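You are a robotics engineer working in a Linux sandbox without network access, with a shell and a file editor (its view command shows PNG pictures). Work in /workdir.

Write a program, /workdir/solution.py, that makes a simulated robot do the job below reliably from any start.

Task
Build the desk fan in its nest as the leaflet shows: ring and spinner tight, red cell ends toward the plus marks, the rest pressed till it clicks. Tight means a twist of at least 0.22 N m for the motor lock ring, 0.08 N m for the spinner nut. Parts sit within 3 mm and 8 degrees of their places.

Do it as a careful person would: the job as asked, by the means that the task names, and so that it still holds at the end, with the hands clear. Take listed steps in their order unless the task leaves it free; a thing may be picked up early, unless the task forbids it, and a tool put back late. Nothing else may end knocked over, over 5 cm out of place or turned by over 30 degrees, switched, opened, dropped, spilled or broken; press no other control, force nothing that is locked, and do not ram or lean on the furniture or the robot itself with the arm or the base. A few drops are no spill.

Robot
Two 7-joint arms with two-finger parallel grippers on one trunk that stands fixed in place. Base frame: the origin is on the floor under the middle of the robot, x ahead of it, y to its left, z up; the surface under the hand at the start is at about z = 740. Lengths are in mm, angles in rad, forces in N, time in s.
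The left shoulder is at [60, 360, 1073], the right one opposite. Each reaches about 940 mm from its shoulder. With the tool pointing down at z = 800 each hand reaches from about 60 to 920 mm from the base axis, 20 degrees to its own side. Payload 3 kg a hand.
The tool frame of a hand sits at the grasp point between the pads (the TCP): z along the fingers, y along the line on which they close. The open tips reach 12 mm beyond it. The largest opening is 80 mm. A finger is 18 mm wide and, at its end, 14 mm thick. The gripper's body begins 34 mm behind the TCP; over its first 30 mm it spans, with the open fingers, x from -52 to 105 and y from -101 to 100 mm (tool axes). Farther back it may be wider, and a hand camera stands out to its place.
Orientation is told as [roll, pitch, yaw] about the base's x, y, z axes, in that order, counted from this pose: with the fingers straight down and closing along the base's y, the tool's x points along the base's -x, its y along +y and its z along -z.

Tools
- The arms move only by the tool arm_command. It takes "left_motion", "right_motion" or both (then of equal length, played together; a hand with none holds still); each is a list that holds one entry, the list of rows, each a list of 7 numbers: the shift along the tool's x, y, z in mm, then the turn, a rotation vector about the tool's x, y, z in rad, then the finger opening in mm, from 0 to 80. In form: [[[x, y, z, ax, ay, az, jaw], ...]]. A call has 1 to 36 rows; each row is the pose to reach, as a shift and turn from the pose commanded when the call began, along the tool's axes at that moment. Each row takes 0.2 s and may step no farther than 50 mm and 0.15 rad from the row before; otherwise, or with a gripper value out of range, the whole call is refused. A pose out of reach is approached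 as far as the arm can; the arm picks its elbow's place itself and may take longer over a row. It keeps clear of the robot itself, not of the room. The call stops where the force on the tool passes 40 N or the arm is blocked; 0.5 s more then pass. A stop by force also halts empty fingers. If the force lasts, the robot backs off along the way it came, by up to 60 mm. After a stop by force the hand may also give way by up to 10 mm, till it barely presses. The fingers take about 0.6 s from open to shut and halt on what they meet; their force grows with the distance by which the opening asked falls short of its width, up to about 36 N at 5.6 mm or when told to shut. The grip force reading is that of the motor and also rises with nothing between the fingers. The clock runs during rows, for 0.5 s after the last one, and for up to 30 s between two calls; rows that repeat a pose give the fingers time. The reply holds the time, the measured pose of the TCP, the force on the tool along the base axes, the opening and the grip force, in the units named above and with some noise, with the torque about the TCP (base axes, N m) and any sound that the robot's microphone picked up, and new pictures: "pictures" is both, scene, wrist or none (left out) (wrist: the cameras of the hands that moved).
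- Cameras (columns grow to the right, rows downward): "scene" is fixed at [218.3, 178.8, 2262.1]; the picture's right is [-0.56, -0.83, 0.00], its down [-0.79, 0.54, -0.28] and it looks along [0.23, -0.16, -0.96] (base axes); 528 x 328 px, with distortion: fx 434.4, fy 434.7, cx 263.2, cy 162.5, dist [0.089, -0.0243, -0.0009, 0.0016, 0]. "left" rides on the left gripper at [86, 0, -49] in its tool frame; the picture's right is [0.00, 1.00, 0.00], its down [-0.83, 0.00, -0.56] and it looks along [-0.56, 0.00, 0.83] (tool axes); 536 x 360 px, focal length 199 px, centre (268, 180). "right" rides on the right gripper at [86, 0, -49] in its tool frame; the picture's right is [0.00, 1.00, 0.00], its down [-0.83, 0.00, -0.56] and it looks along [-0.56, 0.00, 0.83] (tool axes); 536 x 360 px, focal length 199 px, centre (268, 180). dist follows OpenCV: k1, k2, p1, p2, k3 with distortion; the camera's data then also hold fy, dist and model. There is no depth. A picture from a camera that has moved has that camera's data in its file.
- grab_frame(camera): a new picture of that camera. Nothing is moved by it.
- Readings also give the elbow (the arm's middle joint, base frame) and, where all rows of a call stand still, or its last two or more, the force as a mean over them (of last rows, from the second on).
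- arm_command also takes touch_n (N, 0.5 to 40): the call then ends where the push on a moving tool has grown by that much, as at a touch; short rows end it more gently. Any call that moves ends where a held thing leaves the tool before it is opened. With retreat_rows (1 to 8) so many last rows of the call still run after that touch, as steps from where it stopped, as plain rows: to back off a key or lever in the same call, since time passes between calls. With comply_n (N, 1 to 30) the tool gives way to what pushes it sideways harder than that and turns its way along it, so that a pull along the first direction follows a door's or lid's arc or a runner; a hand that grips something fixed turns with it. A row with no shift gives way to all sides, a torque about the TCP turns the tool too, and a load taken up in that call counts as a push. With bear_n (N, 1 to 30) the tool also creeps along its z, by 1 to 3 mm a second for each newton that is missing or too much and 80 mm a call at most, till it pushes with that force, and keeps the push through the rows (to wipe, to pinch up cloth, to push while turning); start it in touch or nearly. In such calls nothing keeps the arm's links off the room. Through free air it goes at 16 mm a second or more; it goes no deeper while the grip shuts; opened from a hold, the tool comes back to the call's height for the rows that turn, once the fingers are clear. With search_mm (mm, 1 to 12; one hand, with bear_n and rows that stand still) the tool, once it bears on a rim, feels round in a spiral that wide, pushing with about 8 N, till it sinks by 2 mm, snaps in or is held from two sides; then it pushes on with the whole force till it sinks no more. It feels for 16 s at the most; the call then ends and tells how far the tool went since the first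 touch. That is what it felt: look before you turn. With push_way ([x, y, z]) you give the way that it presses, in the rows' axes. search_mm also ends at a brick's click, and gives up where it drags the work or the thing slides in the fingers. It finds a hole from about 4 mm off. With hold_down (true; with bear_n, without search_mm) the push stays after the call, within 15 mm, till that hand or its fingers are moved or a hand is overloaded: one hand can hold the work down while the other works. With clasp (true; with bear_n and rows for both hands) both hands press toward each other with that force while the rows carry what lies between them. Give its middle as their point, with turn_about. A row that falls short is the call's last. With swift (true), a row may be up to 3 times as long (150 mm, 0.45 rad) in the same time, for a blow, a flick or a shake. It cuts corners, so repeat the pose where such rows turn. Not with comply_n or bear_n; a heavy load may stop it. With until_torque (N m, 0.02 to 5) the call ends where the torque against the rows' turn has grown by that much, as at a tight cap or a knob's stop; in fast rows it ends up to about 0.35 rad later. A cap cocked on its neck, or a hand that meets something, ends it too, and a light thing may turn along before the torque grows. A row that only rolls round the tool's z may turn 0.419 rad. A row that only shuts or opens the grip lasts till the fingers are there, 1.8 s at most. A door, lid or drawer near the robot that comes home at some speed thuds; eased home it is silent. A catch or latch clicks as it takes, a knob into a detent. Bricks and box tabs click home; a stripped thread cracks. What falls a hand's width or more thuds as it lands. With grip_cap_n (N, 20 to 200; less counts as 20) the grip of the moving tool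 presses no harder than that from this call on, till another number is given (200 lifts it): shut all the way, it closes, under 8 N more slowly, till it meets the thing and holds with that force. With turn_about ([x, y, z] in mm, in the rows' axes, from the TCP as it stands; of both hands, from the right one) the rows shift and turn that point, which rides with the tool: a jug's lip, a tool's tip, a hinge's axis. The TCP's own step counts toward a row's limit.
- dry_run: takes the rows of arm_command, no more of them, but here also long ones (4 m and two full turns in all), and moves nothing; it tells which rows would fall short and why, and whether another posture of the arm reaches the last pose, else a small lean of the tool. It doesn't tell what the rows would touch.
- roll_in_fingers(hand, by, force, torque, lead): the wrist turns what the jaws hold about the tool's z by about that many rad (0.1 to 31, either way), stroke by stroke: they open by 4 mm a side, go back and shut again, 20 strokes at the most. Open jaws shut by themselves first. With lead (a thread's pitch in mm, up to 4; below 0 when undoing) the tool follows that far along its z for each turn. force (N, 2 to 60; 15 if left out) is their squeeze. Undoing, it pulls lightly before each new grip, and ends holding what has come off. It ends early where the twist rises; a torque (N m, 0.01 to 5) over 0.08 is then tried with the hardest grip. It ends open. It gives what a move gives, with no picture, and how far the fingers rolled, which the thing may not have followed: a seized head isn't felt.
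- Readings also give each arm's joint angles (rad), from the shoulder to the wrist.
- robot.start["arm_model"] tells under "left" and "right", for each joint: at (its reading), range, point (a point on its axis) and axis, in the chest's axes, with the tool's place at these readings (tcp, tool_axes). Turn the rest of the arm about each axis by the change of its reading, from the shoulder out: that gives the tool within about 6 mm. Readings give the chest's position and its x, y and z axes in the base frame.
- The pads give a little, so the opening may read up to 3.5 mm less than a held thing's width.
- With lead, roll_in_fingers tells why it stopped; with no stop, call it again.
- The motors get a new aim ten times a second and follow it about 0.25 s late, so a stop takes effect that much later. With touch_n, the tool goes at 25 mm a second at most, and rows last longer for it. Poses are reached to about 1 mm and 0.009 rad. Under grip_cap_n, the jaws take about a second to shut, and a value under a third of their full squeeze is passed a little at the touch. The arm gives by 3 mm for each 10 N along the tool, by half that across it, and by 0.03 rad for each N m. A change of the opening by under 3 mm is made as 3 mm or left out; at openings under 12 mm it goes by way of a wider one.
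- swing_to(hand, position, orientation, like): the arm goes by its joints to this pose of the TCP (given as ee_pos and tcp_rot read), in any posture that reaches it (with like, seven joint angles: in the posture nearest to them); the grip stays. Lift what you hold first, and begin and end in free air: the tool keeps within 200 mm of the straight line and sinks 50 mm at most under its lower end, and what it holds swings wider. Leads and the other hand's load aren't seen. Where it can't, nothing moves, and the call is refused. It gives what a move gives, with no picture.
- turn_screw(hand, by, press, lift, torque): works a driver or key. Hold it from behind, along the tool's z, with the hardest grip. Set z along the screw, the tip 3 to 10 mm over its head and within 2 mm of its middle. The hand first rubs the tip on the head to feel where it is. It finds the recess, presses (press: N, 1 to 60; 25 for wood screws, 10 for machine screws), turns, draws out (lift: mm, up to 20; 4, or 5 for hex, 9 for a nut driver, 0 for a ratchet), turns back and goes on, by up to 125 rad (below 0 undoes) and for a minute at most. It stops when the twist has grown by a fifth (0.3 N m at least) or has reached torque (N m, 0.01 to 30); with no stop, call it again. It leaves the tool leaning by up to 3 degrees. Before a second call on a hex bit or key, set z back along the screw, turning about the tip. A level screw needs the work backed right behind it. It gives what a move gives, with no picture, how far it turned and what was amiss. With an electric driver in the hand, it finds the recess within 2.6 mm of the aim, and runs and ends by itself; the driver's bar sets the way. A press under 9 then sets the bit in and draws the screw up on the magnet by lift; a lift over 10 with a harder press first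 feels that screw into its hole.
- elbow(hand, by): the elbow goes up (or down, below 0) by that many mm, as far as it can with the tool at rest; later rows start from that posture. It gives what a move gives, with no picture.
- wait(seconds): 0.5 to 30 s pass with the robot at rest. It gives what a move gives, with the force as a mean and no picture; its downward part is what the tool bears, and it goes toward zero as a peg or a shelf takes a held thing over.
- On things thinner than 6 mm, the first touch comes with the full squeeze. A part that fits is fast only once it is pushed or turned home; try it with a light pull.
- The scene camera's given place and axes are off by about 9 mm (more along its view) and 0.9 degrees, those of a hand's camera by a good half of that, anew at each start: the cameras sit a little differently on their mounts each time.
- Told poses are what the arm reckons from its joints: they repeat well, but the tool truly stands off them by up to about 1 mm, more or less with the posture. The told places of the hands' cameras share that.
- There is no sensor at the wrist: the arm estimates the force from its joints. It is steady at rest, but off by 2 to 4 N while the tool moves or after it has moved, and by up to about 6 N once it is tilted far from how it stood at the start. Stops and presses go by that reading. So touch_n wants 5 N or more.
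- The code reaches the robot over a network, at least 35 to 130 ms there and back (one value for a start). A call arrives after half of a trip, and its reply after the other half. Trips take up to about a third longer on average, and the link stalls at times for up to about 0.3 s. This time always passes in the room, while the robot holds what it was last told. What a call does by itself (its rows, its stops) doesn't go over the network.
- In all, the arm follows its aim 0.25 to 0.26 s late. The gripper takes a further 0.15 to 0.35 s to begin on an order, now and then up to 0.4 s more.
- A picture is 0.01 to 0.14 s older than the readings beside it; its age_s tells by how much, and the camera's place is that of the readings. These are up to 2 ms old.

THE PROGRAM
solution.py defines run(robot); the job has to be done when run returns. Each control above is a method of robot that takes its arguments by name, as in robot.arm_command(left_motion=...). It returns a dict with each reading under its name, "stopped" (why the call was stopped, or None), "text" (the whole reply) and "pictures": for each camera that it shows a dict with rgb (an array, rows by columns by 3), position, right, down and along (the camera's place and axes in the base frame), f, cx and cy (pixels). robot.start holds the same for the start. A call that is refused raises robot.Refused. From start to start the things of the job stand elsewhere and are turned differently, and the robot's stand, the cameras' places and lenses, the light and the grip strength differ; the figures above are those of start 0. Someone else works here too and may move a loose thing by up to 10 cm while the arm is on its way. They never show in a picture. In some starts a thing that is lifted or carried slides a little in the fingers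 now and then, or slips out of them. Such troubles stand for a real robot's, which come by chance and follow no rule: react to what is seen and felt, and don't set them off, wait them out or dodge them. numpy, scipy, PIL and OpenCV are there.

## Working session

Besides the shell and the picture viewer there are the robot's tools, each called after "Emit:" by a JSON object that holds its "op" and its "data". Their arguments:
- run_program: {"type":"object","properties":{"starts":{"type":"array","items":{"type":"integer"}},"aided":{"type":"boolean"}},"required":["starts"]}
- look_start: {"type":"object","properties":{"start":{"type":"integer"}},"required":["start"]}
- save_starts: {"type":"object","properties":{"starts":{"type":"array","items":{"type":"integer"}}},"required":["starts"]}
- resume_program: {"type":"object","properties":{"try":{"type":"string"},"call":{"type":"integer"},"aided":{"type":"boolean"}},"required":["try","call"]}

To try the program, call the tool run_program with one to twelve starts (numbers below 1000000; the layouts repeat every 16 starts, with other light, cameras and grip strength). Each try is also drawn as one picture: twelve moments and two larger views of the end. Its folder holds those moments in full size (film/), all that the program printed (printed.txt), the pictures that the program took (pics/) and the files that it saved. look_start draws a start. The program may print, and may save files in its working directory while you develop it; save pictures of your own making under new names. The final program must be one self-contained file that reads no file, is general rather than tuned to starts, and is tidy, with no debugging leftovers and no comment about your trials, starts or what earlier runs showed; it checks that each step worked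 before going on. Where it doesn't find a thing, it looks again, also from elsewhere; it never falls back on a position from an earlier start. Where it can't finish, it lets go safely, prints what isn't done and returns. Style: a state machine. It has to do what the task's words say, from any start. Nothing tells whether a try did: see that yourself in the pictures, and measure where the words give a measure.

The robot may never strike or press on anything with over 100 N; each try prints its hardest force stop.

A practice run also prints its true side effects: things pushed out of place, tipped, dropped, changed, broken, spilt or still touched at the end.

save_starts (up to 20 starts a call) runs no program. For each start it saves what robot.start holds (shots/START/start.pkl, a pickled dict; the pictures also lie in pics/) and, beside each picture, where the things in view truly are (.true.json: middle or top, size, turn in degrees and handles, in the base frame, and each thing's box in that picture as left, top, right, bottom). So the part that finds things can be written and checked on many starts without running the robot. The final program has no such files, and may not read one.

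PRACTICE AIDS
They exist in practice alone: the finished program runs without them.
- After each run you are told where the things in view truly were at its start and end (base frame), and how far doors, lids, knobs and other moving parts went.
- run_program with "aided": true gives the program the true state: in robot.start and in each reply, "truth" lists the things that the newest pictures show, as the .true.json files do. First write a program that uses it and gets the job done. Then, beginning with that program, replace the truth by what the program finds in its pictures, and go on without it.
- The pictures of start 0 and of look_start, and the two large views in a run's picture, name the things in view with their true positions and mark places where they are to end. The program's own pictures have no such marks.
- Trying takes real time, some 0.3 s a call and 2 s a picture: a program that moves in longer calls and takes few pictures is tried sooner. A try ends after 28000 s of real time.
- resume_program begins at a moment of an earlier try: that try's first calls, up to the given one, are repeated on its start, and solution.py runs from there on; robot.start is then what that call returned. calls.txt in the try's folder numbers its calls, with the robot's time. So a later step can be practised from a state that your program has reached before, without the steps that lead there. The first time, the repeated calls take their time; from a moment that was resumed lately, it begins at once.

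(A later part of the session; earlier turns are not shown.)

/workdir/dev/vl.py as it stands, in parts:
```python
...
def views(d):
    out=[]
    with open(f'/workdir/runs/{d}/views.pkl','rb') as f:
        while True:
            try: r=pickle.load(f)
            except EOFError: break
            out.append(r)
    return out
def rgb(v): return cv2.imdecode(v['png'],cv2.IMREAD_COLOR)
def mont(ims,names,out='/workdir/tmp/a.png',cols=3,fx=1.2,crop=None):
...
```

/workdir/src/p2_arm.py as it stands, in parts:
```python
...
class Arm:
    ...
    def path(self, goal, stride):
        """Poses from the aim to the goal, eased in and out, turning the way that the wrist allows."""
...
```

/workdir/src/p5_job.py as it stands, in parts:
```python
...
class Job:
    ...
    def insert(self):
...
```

```bash
cd /workdir && grep -E 'centre_cap' runs/012_start3/trace.txt | grep -E 'insert|press|pick' | cut -c1-250; echo; grep -E 'screw' runs/012_start3/trace.txt | cut -c1-330; echo;  grep -E 'speed_board' runs/012_start3/trace.txt | grep -E 'pick|set_down|recover' | cut -c1-250
```

```text
280 pick:centre_cap r t=779.9 n=1  p=[588.6, 182.2, 767.8] r=[0.003, 0.0, 1.573] F=[-1.4, 0.3, 0.5] Tz=0.0 w=46.1 q3=0.557 
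281 pick:centre_cap r t=780.9 n=2 {'touch_n': 12} p=[588.6, 182.3, 759.0] r=[0.003, 0.0, 1.573] F=[-0.5, 1.4, 1.9] Tz=-0.09 w=46.1 q3=0.55 
282 pick:centre_cap r t=781.8 n=1 {'touch_n': 12} p=[589.0, 182.0, 754.8] r=[0.003, 0.0, 1.573] F=[-0.6, 0.9, 1.9] Tz=0.05 w=46.1 q3=0.548 
283 pick:centre_cap r t=783.9 n=3 {'pictures': 'wrist'} p=[588.9, 182.1, 754.8] r=[0.002, 0.0, 1.573] F=[-0.9, 0.9, 2.1] Tz=0.04 w=28.8 q3=0.546 
286 insert:centre_cap r t=789.7 n=1  p=[734.2, -20.4, 861.5] r=[0.003, -0.001, 1.309] F=[-1.0, 0.8, 0.5] Tz=-0.16 w=28.8 q3=0.545 H=19.4 
287 insert:centre_cap r t=791.0 n=3 {'pictures': 'wrist'} p=[735.3, -19.7, 854.0] r=[0.003, -0.003, 1.309] F=[-1.5, -0.3, 0.8] Tz=-0.03 w=28.8 q3=0.539 H=11.9 
288 insert:centre_cap r t=791.8 n=1  p=[735.0, -19.7, 849.5] r=[0.003, -0.003, 1.309] F=[-0.3, 1.4, 2.2] Tz=-0.03 w=28.8 q3=0.536 H=7.4 
289 insert:centre_cap r t=793.4 n=5 {'touch_n': 7} p=[734.5, -20.1, 841.9] r=[0.003, -0.003, 1.309] F=[-0.2, 1.4, 2.8] Tz=-0.01 w=28.8 q3=0.532 H=-0.2 
290 insert:centre_cap r t=795.2 n=6 {'bear_n': 8} p=[735.8, -19.5, 841.4] r=[0.002, -0.003, 1.309] F=[-2.7, -1.0, 8.0] Tz=-0.1 w=28.8 q3=0.531 H=-0.7 
291 insert:centre_cap r t=797.5 n=8 {'bear_n': 14} p=[735.3, -19.9, 840.3] r=[-0.002, -0.003, 1.309] F=[-4.2, -1.5, 14.2] Tz=-0.06 w=28.8 q3=0.527 H=-1.8 heard: snap
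292 insert:centre_cap r t=799.4 n=3  p=[735.1, -19.7, 840.3] r=[-0.002, -0.003, 1.309] F=[-1.0, 0.1, 1.4] Tz=-0.06 w=41.8 q3=0.527 H=-1.8 heard: pop
293 insert:centre_cap r t=801.0 n=5  p=[734.6, -20.3, 862.6] r=[-0.002, -0.003, 1.309] F=[-1.2, 1.5, -0.4] Tz=-0.17 w=41.8 q3=0.536 

85 screw:motor_lock_ring r t=201.4 n=0 {'by': 9.42477796076938, 'force': 30, 'torque': 0.3, 'lead': 2} p=[735.8, -20.9, 776.6] r=[-0.005, 0.013, 1.305] F=[-2.4, -0.9, 1.4] Tz=0.1 w=66.2 q3=0.262 fingers rolled: 9.425 | strokes: 5
86 screw:motor_lock_ring r t=202.2 n=1  p=[735.0, -20.2, 776.4] r=[-0.005, 0.0, 1.314] F=[1.6, 0.3, 0.8] Tz=0.13 w=66.2 q3=0.271 
87 screw:motor_lock_ring r t=242.1 n=0 {'by': 9.42477796076938, 'force': 30, 'torque': 0.3, 'lead': 2} p=[735.6, -21.4, 775.3] r=[-0.003, -0.003, 1.306] F=[-1.3, 0.7, 0.2] Tz=-0.05 w=66.0 q3=0.251 fingers rolled: 9.425 | strokes: 5
88 screw:motor_lock_ring r t=242.9 n=1  p=[734.5, -19.7, 774.9] r=[-0.003, -0.003, 1.306] F=[-1.6, 0.6, 2.0] Tz=0.01 w=66.0 q3=0.251 
89 screw:motor_lock_ring r t=255.0 n=0 {'by': 9.42477796076938, 'force': 30, 'torque': 0.3, 'lead': 2} p=[735.7, -20.4, 775.3] r=[-0.003, -0.002, 1.152] F=[-1.9, 0.1, 0.5] Tz=0.03 w=66.0 q3=0.223 fingers rolled: 0.017 | strokes: 2 | stopped: the twist at the wrist rose to the torque asked for
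90 screw:motor_lock_ring r t=256.0 n=2  p=[734.3, -20.3, 775.4] r=[-0.003, -0.002, 1.307] F=[-0.9, 0.2, 0.3] Tz=0.04 w=66.0 q3=0.25 
91 screw:motor_lock_ring r t=268.1 n=0 {'by': 9.42477796076938, 'force': 30, 'torque': 0.3, 'lead': 2} p=[735.7, -20.4, 775.3] r=[-0.002, 0.002, 1.269] F=[0.5, 1.3, 0.4] Tz=-0.11 w=65.8 q3=0.241 fingers rolled: 0.035 | strokes: 2 | stopped: the twist at the wrist rose to the torque asked for
92 screw:motor_lock_ring r t=269.7 n=5  p=[735.7, -21.4, 805.4] r=[-0.002, 0.002, 1.269] F=[0.2, 0.5, 1.7] Tz=-0.05 w=65.8 q3=0.25 
144 screw:spinner_nut r t=402.3 n=0 {'by': 9.42477796076938, 'force': 20, 'torque': 0.12, 'lead': 1} p=[735.1, -19.7, 819.3] r=[0.007, 0.007, 1.309] F=[-1.2, 0.6, 0.1] Tz=-0.07 w=39.1 q3=0.264 fingers rolled: 9.425 | strokes: 5
145 screw:spinner_nut r t=403.1 n=1  p=[735.0, -19.5, 819.4] r=[0.002, 0.0, 1.309] F=[-1.0, 1.4, -1.0] Tz=-0.13 w=39.1 q3=0.265 
146 screw:spinner_nut r t=442.9 n=0 {'by': 9.42477796076938, 'force': 20, 'torque': 0.12, 'lead': 1} p=[734.8, -20.1, 818.9] r=[0.003, 0.012, 1.304] F=[-2.1, -0.3, -0.2] Tz=-0.13 w=39.8 q3=0.251 fingers rolled: 9.425 | strokes: 5
147 screw:spinner_nut r t=443.7 n=1  p=[734.7, -19.6, 818.9] r=[0.006, 0.0, 1.312] F=[-1.0, 0.1, 1.4] Tz=-0.1 w=39.8 q3=0.258 
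148 screw:spinner_nut r t=483.5 n=0 {'by': 9.42477796076938, 'force': 20, 'torque': 0.12, 'lead': 1} p=[735.1, -20.9, 817.6] r=[0.007, 0.01, 1.297] F=[-1.0, 1.4, 1.1] Tz=-0.11 w=38.9 q3=0.248 fingers rolled: 9.425 | strokes: 5
149 screw:spinner_nut r t=484.3 n=1  p=[735.3, -19.8, 817.5] r=[0.002, 0.004, 1.306] F=[0.1, 0.6, -0.6] Tz=-0.09 w=38.9 q3=0.25 
150 screw:spinner_nut r t=531.2 n=0 {'by': 9.42477796076938, 'force': 20, 'torque': 0.12, 'lead': 1} p=[735.4, -20.4, 815.9] r=[0.001, 0.007, 1.377] F=[-0.1, 0.2, 0.7] Tz=0.12 w=38.9 q3=0.26 fingers rolled: 9.093 | strokes: 6 | stopped: the twist at the wrist rose to the torque asked for
151 screw:spinner_nut r t=532.0 n=1  p=[735.0, -19.7, 816.0] r=[0.002, 0.007, 1.309] F=[-0.7, 0.2, 2.2] Tz=-0.1 w=38.9 q3=0.25 
152 screw:spinner_nut r t=544.2 n=0 {'by': 9.42477796076938, 'force': 20, 'torque': 0.12, 'lead': 1} p=[735.4, -20.2, 816.0] r=[-0.002, 0.005, 1.264] F=[0.4, 0.2, 1.7] Tz=0.05 w=39.1 q3=0.239 fingers rolled: 0.017 | strokes: 2 | stopped: the twist at the wrist rose to the torque asked for
153 screw:spinner_nut r t=545.8 n=5  p=[735.2, -20.5, 846.2] r=[-0.002, 0.005, 1.264] F=[-0.9, 1.5, 0.3] Tz=-0.28 w=39.1 q3=0.248 

367 pick:speed_board r t=931.0 n=1  p=[892.0, -356.0, 792.5] r=[0.002, 0.45, 2.861] F=[-1.9, 1.8, 2.2] Tz=-0.27 w=22.3 q3=0.365 
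368 pick:speed_board r t=932.8 n=6 {'touch_n': 12} p=[892.0, -356.0, 772.7] r=[0.002, 0.45, 2.861] F=[-1.9, 0.6, 2.4] Tz=-0.01 w=22.3 q3=0.353 
369 pick:speed_board r t=933.6 n=1 {'touch_n': 12} p=[892.1, -356.1, 768.0] r=[0.002, 0.45, 2.861] F=[-2.3, 1.4, 1.4] Tz=-0.08 w=22.3 q3=0.351 
370 pick:speed_board r t=935.2 n=3 {'pictures': 'wrist'} p=[892.1, -356.2, 768.4] r=[0.0, 0.451, 2.869] F=[-1.6, 0.1, 3.7] Tz=-0.28 w=5.3 q3=0.354 
373 set_down:speed_board r t=938.5 n=1  p=[810.1, -319.5, 774.1] r=[0.002, 0.452, 2.869] F=[-1.6, 0.5, 1.3] Tz=-0.18 w=5.3 q3=0.265 H=5.7 
374 set_down:speed_board r t=940.4 n=6 {'touch_n': 6} p=[810.3, -319.7, 768.2] r=[0.002, 0.45, 2.869] F=[-1.3, -0.1, 3.3] Tz=-0.01 w=5.3 q3=0.26 H=-0.2 stopped in row 6 (right hand): the force on the tool changed by as much as was asked; the commande
375 set_down:speed_board r t=941.8 n=3  p=[810.2, -319.7, 768.2] r=[0.002, 0.45, 2.869] F=[-1.1, -0.2, 3.0] Tz=-0.02 w=22.1 q3=0.26 H=-0.2 
376 set_down:speed_board r t=943.5 n=5  p=[810.0, -320.1, 797.3] r=[0.002, 0.45, 2.869] F=[-1.5, 1.5, 0.3] Tz=-0.33 w=22.1 q3=0.291 
382 pick:speed_board r t=956.7 n=1  p=[810.9, -319.5, 789.8] r=[0.003, 0.0, -0.541] F=[-0.2, 1.3, 1.7] Tz=-0.02 w=22.1 q3=0.087 
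383 pick:speed_board r t=958.5 n=6 {'touch_n': 12} p=[810.9, -319.4, 770.1] r=[0.003, 0.0, -0.541] F=[-1.1, 1.1, 2.4] Tz=-0.04 w=22.1 q3=0.084 
384 pick:speed_board r t=959.5 n=2 {'touch_n': 12} p=[810.9, -318.9, 764.7] r=[-0.005, 0.003, -0.541] F=[-1.0, 0.6, 2.2] Tz=-0.02 w=22.1 q3=0.08 
385 pick:speed_board r t=961.1 n=3 {'pictures': 'wrist'} p=[810.9, -318.8, 764.6] r=[-0.005, 0.003, -0.541] F=[-1.4, 0.4, 2.6] Tz=-0.03 w=13.0 q3=0.08 
386 recover:speed_board r t=962.8 n=3  p=[810.9, -318.8, 764.6] r=[-0.005, 0.003, -0.541] F=[-1.4, 0.4, 2.6] Tz=-0.04 w=30.0 q3=0.08 
387 recover:speed_board r t=964.4 n=5  p=[810.5, -319.3, 890.2] r=[-0.005, 0.003, -0.541] F=[-0.1, 1.5, 0.3] Tz=0.04 w=30.0 q3=0.086 
388 recover:speed_board r t=966.2 n=2 {'pictures': 'wrist'} p=[810.5, -319.1, 890.3] r=[-0.005, 0.003, -0.541] F=[0.0, 1.4, 1.0] Tz=0.03 w=79.9 q3=0.086 
404 pick:speed_board r t=1004.2 n=1  p=[811.3, -317.8, 789.5] r=[-0.004, 0.0, -0.546] F=[-0.9, 0.4, 1.0] Tz=-0.11 w=22.3 q3=-0.045 
405 pick:speed_board r t=1006.0 n=6 {'touch_n': 12} p=[810.7, -317.7, 769.9] r=[-0.004, 0.0, -0.546] F=[0.3, 0.4, 0.5] Tz=0.06 w=22.3 q3=-0.044 
406 pick:speed_board r t=1006.9 n=1 {'touch_n': 12} p=[810.4, -317.9, 764.7] r=[0.005, -0.003, -0.538] F=[-0.8, 0.6, 0.9] Tz=-0.02 w=22.3 q3=-0.038 
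407 pick:speed_board r t=1008.5 n=3 {'pictures': 'wrist'} p=[810.7, -317.4, 766.2] r=[0.005, -0.003, -0.538] F=[-1.0, 1.6, 4.5] Tz=-0.18 w=5.3 q3=-0.04 
```

```bash
cd /workdir && cat dev/vl.py dev/vis0.py && python3 -c "
import sys; sys.path.insert(0,'dev')
from vl import *
V=views('012_start1')
for i,v in enumerate(V): print(i,v['tag'],v['hand'][0],v[v['hand']+'_ee_pos'],end=' ; ')
print(V[20]['pic'].keys()); print(V[20]['truth'][0])
"
```

```text
import pickle,cv2,numpy as np
def views(d):
    out=[]
    with open(f'/workdir/runs/{d}/views.pkl','rb') as f:
        while True:
            try: r=pickle.load(f)
            except EOFError: break
            out.append(r)
    return out
def rgb(v): return cv2.imdecode(v['png'],cv2.IMREAD_COLOR)
def mont(ims,names,out='/workdir/tmp/a.png',cols=3,fx=1.2,crop=None):
    L=[]
    for im,n in zip(ims,names):
        im=np.ascontiguousarray(im[...,::-1])
        if crop: im=im[crop[1]:crop[3],crop[0]:crop[2]]
        im=cv2.resize(im,None,fx=fx,fy=fx,interpolation=cv2.INTER_CUBIC); cv2.putText(im,str(n),(5,16),0,0.5,(0,255,255),1); L.append(im)
    while len(L)%cols: L.append(np.zeros_like(L[0]))
    cv2.imwrite(out,np.vstack([np.hstack(L[i:i+cols]) for i in range(0,len(L),cols)]))
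import numpy as np, cv2, pickle
from scipy.spatial.transform import Rotation as Rot
from scipy.optimize import least_squares
from scipy import ndimage as ndi
def cam(pic,cal):
    R=np.array([pic['right'],pic['down'],pic['along']]).T
    u,_,vt=np.linalg.svd(R); R=u@vt
    return np.array(pic['position'])+R@cal[:3], R@Rot.from_rotvec(cal[3:6]).as_matrix()
def proj(pic,cal,X):
    c,R=cam(pic,cal); q=(np.asarray(X,float)-c)@R
    f=pic['f']*(1+(cal[6] if len(cal)>6 else 0)); du,dv=(cal[7:9] if len(cal)>7 else (0,0))
    return np.stack([pic['cx']+du+f*q[...,0]/q[...,2],pic['cy']+dv+f*q[...,1]/q[...,2]],-1)
def ortho(pic,cal,z,x0,x1,y0,y1,res):
    xs=np.arange(x0,x1,res); ys=np.arange(y0,y1,res)
    X,Y=np.meshgrid(xs,ys,indexing='ij')
    uv=proj(pic,cal,np.stack([X,Y,np.full_like(X,z)],-1)).astype(np.float32)
    return cv2.remap(pic['rgb'][...,::-1],uv[...,0],uv[...,1],cv2.INTER_CUBIC)
def load(d): return {r['name']:r for r in pickle.load(open(d+'/log.pkl','rb'))}
def grid(im,x0,x1,y0,y1,res,ox=0,oy=0,step=10):
    im=im.copy()
    for x in np.arange(np.ceil((x0-ox)/step)*step,x1-ox,step):
        v=int(round((x+ox-x0)/res)); cv2.line(im,(0,v),(12,v),(0,255,255),1); cv2.putText(im,f'{x:.0f}',(14,v+4),0,0.4,(0,255,255),1)
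        for y in np.arange(np.ceil((y0-oy)/step)*step,y1-oy,step):
            u=int(round((y+oy-y0)/res)); cv2.circle(im,(u,v),1,(255,0,255),-1)
    for y in np.arange(np.ceil((y0-oy)/step)*step,y1-oy,step):
        u=int(round((y+oy-y0)/res)); cv2.line(im,(u,0),(u,12),(0,255,255),1); cv2.putText(im,f'{y:.0f}',(u-10,24),0,0.4,(0,255,255),1)
    return im
def elev(pic,cal,o,a,b,ra,rb,res):
    A,B=np.meshgrid(np.arange(*ra,res),np.arange(*rb,res),indexing='ij')
    uv=proj(pic,cal,np.array(o)+A[...,None]*np.array(a)+B[...,None]*np.array(b)).astype(np.float32)
    return cv2.remap(pic['rgb'][...,::-1],uv[...,0],uv[...,1],cv2.INTER_CUBIC)
0 survey:fan_motor l [449.6, 430.1, 1029.6] ; 1 survey:fan_motor l [680.0, 430.1, 1030.1] ; 2 survey:fan_motor l [680.5, 90.1, 1029.5] ; 3 survey:fan_motor l [450.2, 90.4, 1030.2] ; 4 survey:fan_motor r [450.7, -429.5, 1029.4] ; 5 survey:fan_motor r [680.0, -430.5, 1030.3] ; 6 survey:fan_motor r [680.0, -89.8, 1029.9] ; 7 survey:fan_motor r [450.4, -90.3, 1029.6] ; 8 calibrate:fan_motor r [571.8, 129.5, 870.3] ; 9 calibrate:fan_motor r [521.7, 129.9, 835.4] ; 10 calibrate:fan_motor r [519.1, 179.8, 855.2] ; 11 calibrate:fan_motor r [465.7, 152.1, 865.3] ; 12 calibrate:fan_motor r [510.7, 129.7, 840.0] ; 13 calibrate:fan_motor r [584.9, 130.0, 859.5] ; 14 calibrate:fan_motor l [570.8, 130.0, 869.4] ; 15 calibrate:fan_motor l [521.3, 130.1, 834.9] ; 16 calibrate:fan_motor l [524.3, 178.3, 854.6] ; 17 calibrate:fan_motor l [519.5, 80.9, 855.1] ; 18 calibrate:fan_motor l [465.9, 108.7, 865.1] ; 19 calibrate:fan_motor l [557.0, 91.3, 839.7] ; 20 calibrate:fan_motor l [665.2, 129.9, 859.9] ; 21 approach:fan_motor r [713.0, 59.2, 840.0] ; 22 approach:fan_motor r [772.0, 66.0, 829.9] ; 23 pick:fan_motor r [772.2, 66.1, 794.5] ; 24 approach:fan_motor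 r [806.4, -276.1, 840.3] ; 25 approach:fan_motor r [769.7, -258.6, 829.9] ; 26 pick:fan_motor r [770.4, -259.2, 769.0] ; 27 insert:fan_motor r [635.0, 129.8, 799.1] ; 28 check:fan_motor r [665.1, 129.2, 843.8] ; 29 approach:motor_lock_ring r [811.4, -124.5, 800.8] ; 30 approach:motor_lock_ring r [811.0, -124.8, 791.3] ; 31 pick:motor_lock_ring r [811.4, -124.8, 757.6] ; 32 insert:motor_lock_ring r [635.0, 130.3, 788.2] ; 33 check:motor_lock_ring r [636.0, 159.6, 845.0] ; 34 choose:fan_propeller r [560.4, 130.0, 865.0] ; 35 approach:fan_propeller r [708.3, -30.3, 803.0] ; 36 approach:fan_propeller r [693.3, -88.3, 793.3] ; 37 pick:fan_propeller r [692.7, -87.5, 767.5] ; 38 insert:fan_propeller r [635.7, 130.5, 841.9] ; 39 check:fan_propeller r [635.1, 160.5, 845.6] ; 40 approach:spinner_nut r [533.9, -60.8, 795.1] ; 41 approach:spinner_nut r [518.3, -119.2, 785.7] ; 42 pick:spinner_nut r [517.8, -119.5, 755.7] ; 43 insert:spinner_nut r [635.4, 129.9, 827.3] ; 44 check:spinner_nut r [640.0, 158.6, 848.4] ; 45 choose:front_guard l [560.8, 130.3, 865.2] ; 46 approach:front_guard l [759.9, 353.2, 828.2] ; 47 approach:front_guard l [715.2, 393.2, 818.7] ; 48 pick:front_guard l [715.1, 392.2, 785.6] ; 49 insert:front_guard l [635.5, 129.6, 851.3] ; 50 check:front_guard l [649.8, 103.8, 867.2] ; 51 approach:retaining_cap l [368.7, 176.4, 796.3] ; 52 approach:retaining_cap l [421.3, 206.9, 785.1] ; 53 pick:retaining_cap l [420.7, 207.3, 754.9] ; 54 insert:retaining_cap l [696.3, 191.8, 821.9] ; 55 check:retaining_cap l [675.3, 170.1, 865.1] ; 56 choose:retaining_cap r [561.5, 130.1, 864.7] ; 57 approach:retaining_cap r [369.4, 43.0, 794.7] ; 58 approach:retaining_cap r [421.8, 12.8, 784.9] ; 59 pick:retaining_cap r [421.1, 13.3, 755.0] ; 60 insert:retaining_cap r [697.8, 67.5, 820.9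] ; 61 check:retaining_cap r [676.4, 89.4, 864.7] ; 62 approach:retaining_cap l [553.0, 407.7, 795.4] ; 63 approach:retaining_cap l [495.1, 423.7, 785.3] ; 64 pick:retaining_cap l [495.1, 424.4, 755.8] ; 65 insert:retaining_cap l [573.1, 191.6, 821.9] ; 66 check:retaining_cap l [593.8, 170.6, 865.2] ; 67 approach:retaining_cap l [567.3, 402.9, 794.8] ; 68 approach:retaining_cap l [567.3, 463.0, 785.2] ; 69 pick:retaining_cap l [568.3, 463.1, 755.0] ; 70 insert:retaining_cap l [573.0, 68.5, 820.5] ; 71 check:retaining_cap l [551.6, 47.8, 864.8] ; 72 approach:centre_cap l [600.7, 600.2, 794.7] ; 73 approach:centre_cap l [542.2, 615.5, 785.2] ; 74 pick:centre_cap l [543.3, 615.3, 754.7] ; 75 insert:centre_cap l [636.3, 130.7, 853.9] ; 76 check:centre_cap l [650.0, 104.4, 871.8] ; 77 approach:battery_cell r [544.9, 30.2, 802.0] ; 78 approach:battery_cell r [525.0, -25.9, 791.5] ; 79 pick:battery_cell r [524.8, -26.2, 757.6] ; 80 choose:battery_cell r [561.8, 130.1, 864.5] ; 81 approach:battery_cell r [659.0, -60.9, 800.6] ; 82 approach:battery_cell r [669.9, -120.2, 790.5] ; 83 pick:battery_cell r [670.6, -119.7, 758.4] ; 84 insert:battery_cell r [510.1, 71.2, 789.3] ; 85 check:battery_cell r [542.6, 70.8, 864.8] ; 86 approach:battery_cell r [665.7, -216.9, 799.8] ; 87 approach:battery_cell r [651.6, -274.5, 789.7] ; 88 pick:battery_cell r [652.0, -275.3, 758.0] ; 89 insert:battery_cell r [509.6, 188.8, 790.2] ; 90 check:battery_cell r [542.2, 188.4, 864.9] ; 91 choose:speed_board l [560.8, 130.0, 865.6] ; 92 approach:speed_board l [522.3, -164.8, 815.5] ; 93 approach:speed_board l [464.8, -181.4, 805.0] ; 94 pick:speed_board l [465.2, -180.4, 765.5] ; 95 insert:speed_board l [512.3, 130.0, 794.3] ; 96 check:speed_board l [542.4, 129.2, 865.9] ; 97 approach:foot_cover l [536.8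, 533.1, 802.6] ; 98 approach:foot_cover l [545.4, 533.7, 792.0] ; 99 pick:foot_cover l [544.7, 534.0, 765.2] ; 100 insert:foot_cover l [512.3, 62.2, 800.9] ; 101 check:foot_cover l [541.9, 129.3, 865.5] ; 102 approach:speed_knob l [467.5, 388.4, 796.1] ; 103 approach:speed_knob l [409.2, 372.8, 787.0] ; 104 pick:speed_knob l [408.9, 372.8, 756.1] ; 105 insert:speed_knob l [512.5, 130.4, 809.6] ; 106 check:speed_knob l [541.3, 129.5, 865.4] ; dict_keys(['position', 'right', 'down', 'along', 'f', 'cx', 'cy', 'age_s'])
{'name': 'fan motor', 'centre': [772.0, 66.0, 769.0], 'size': [28.0, 34.0, 58.0], 'yaw': -24.0, 'tilt': 0, 'foot_top_z': [740.0, 798.0]}
```

```bash
cd /workdir && python3 -c "
import sys; sys.path.insert(0,'dev')
from vl import *
V=views('012_start1')
I=range(8); mont([rgb(V[i]) for i in I],[str(i)+V[i]['tag'] for i in I],'tmp/a.png',cols=3,fx=1.2)
I=[8,9,10,11,12,13,19,20,34]; mont([rgb(V[i]) for i in I],[str(i)+V[i]['tag'] for i in I],'tmp/b.png',cols=3,fx=1.2)
"
```

```text
(no output)
```

View /workdir/tmp/a.png

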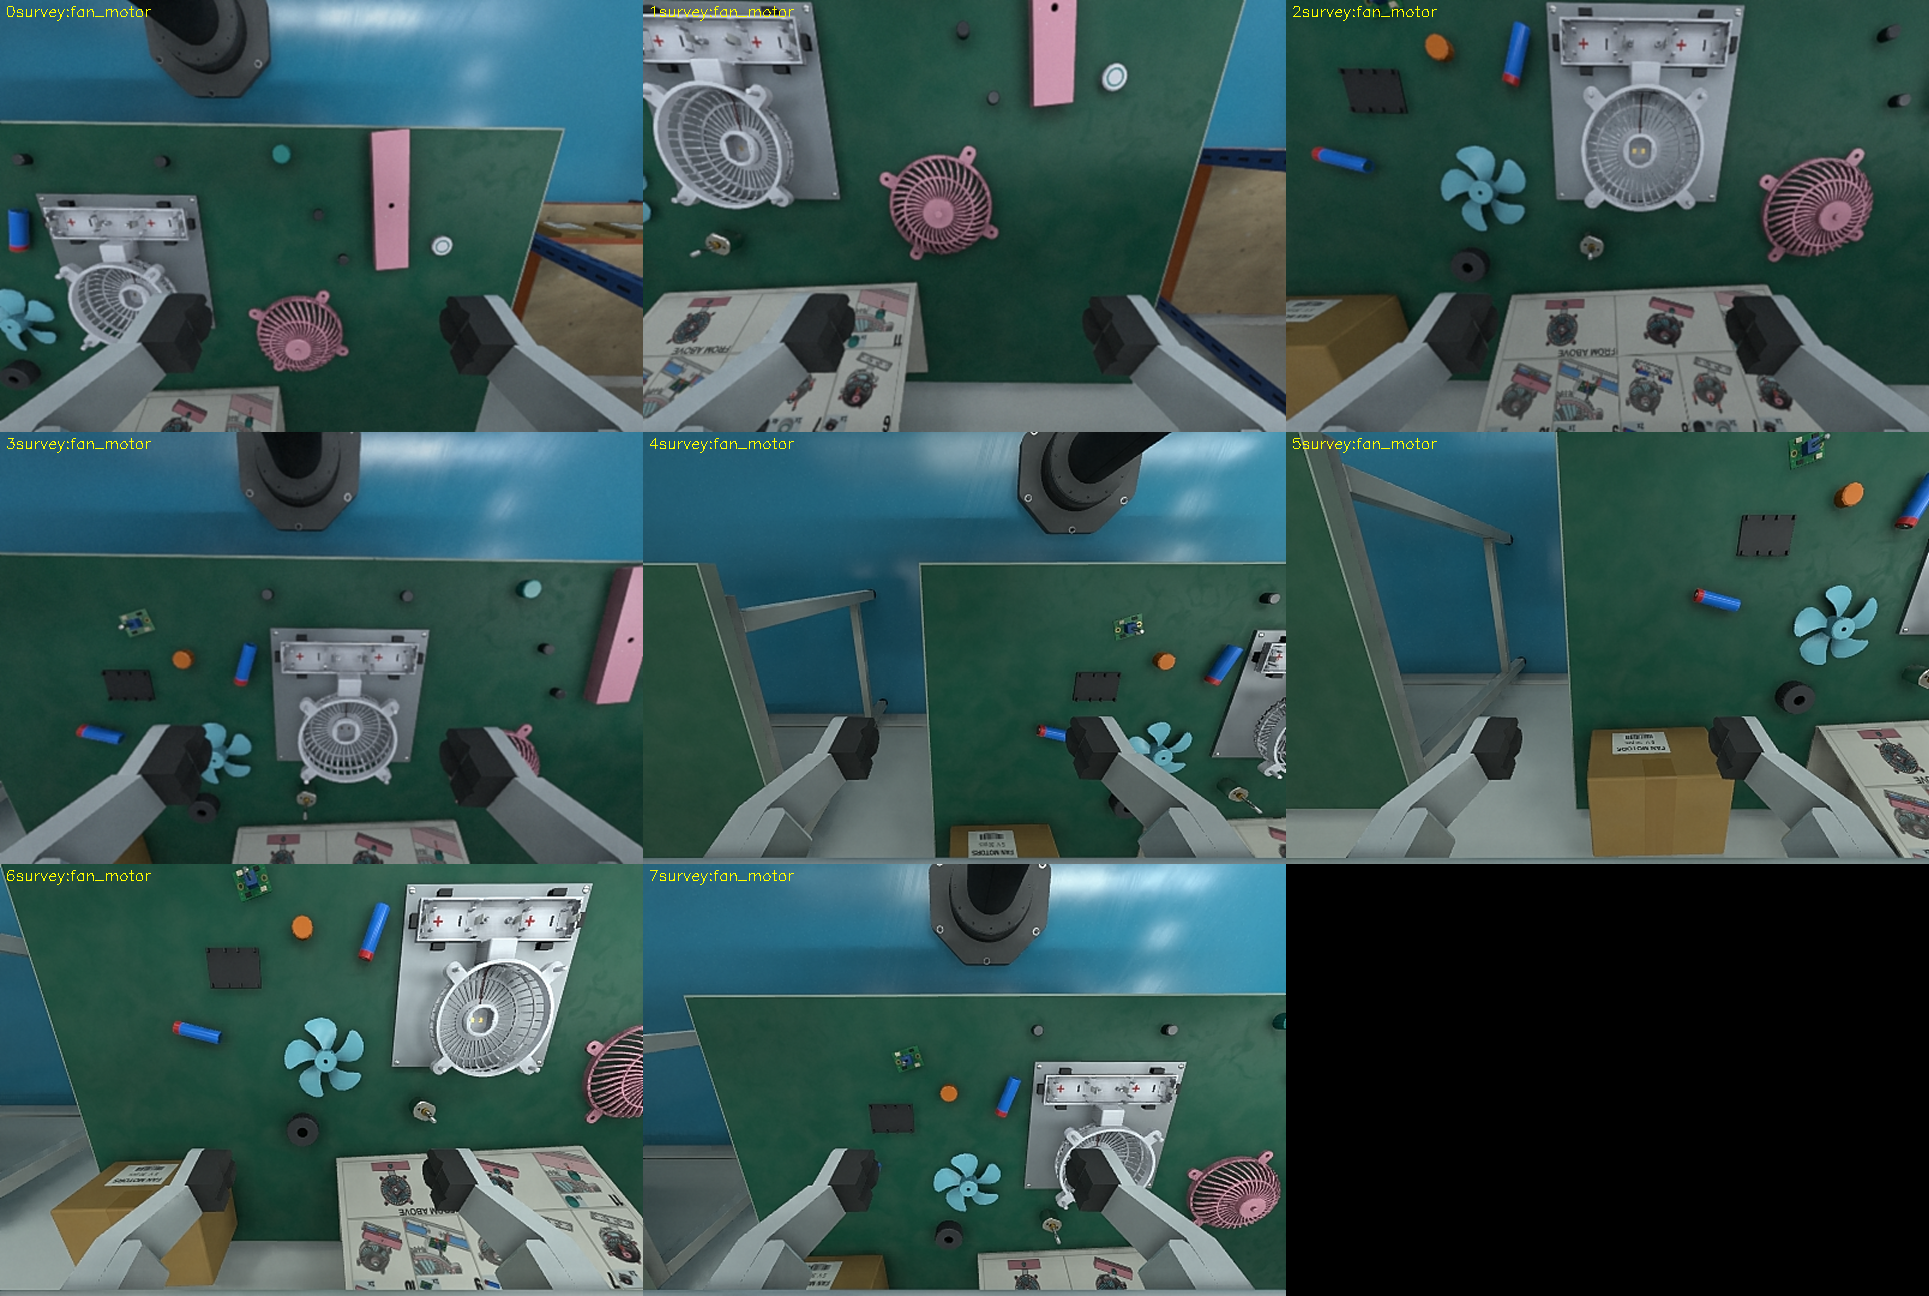

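View /workdir/tmp/b.png

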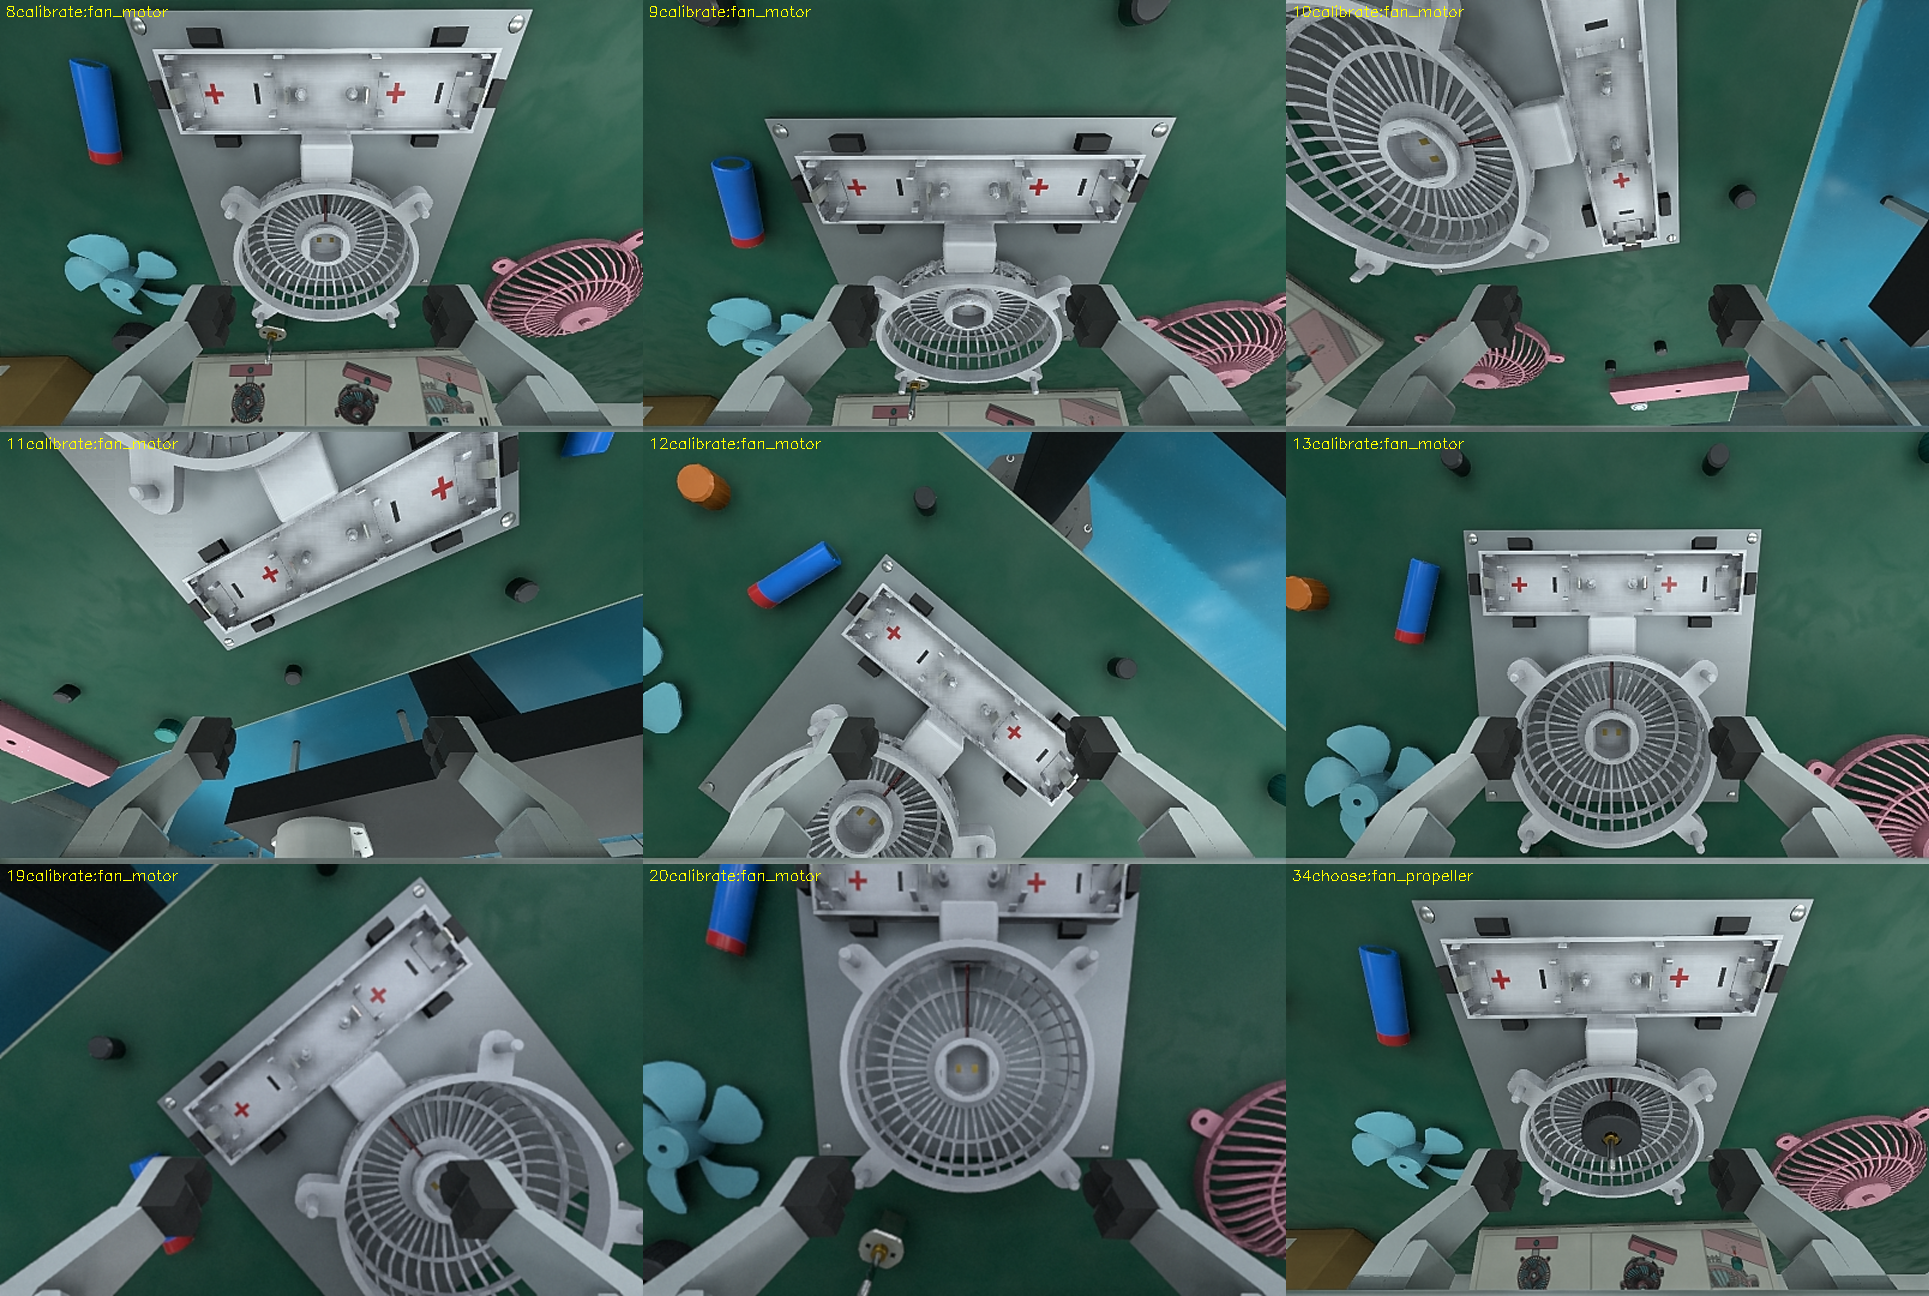

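```bash
cd /workdir && python3 -c "
import sys; sys.path.insert(0,'dev')
from vl import *
V=views('012_start1')
I=list(range(24,34))+list(range(35,45))+list(range(46,56)); mont([rgb(V[i]) for i in I],[str(i)+V[i]['tag'] for i in I],'tmp/a.png',cols=5,fx=1.2,crop=(118,100,418,360))
I=list(range(72,77))+list(range(86,91))+list(range(92,107)); mont([rgb(V[i]) for i in I],[str(i)+V[i]['tag'] for i in I],'tmp/b.png',cols=5,fx=1.2,crop=(118,100,418,360))
"
```

```text
(no output)
```

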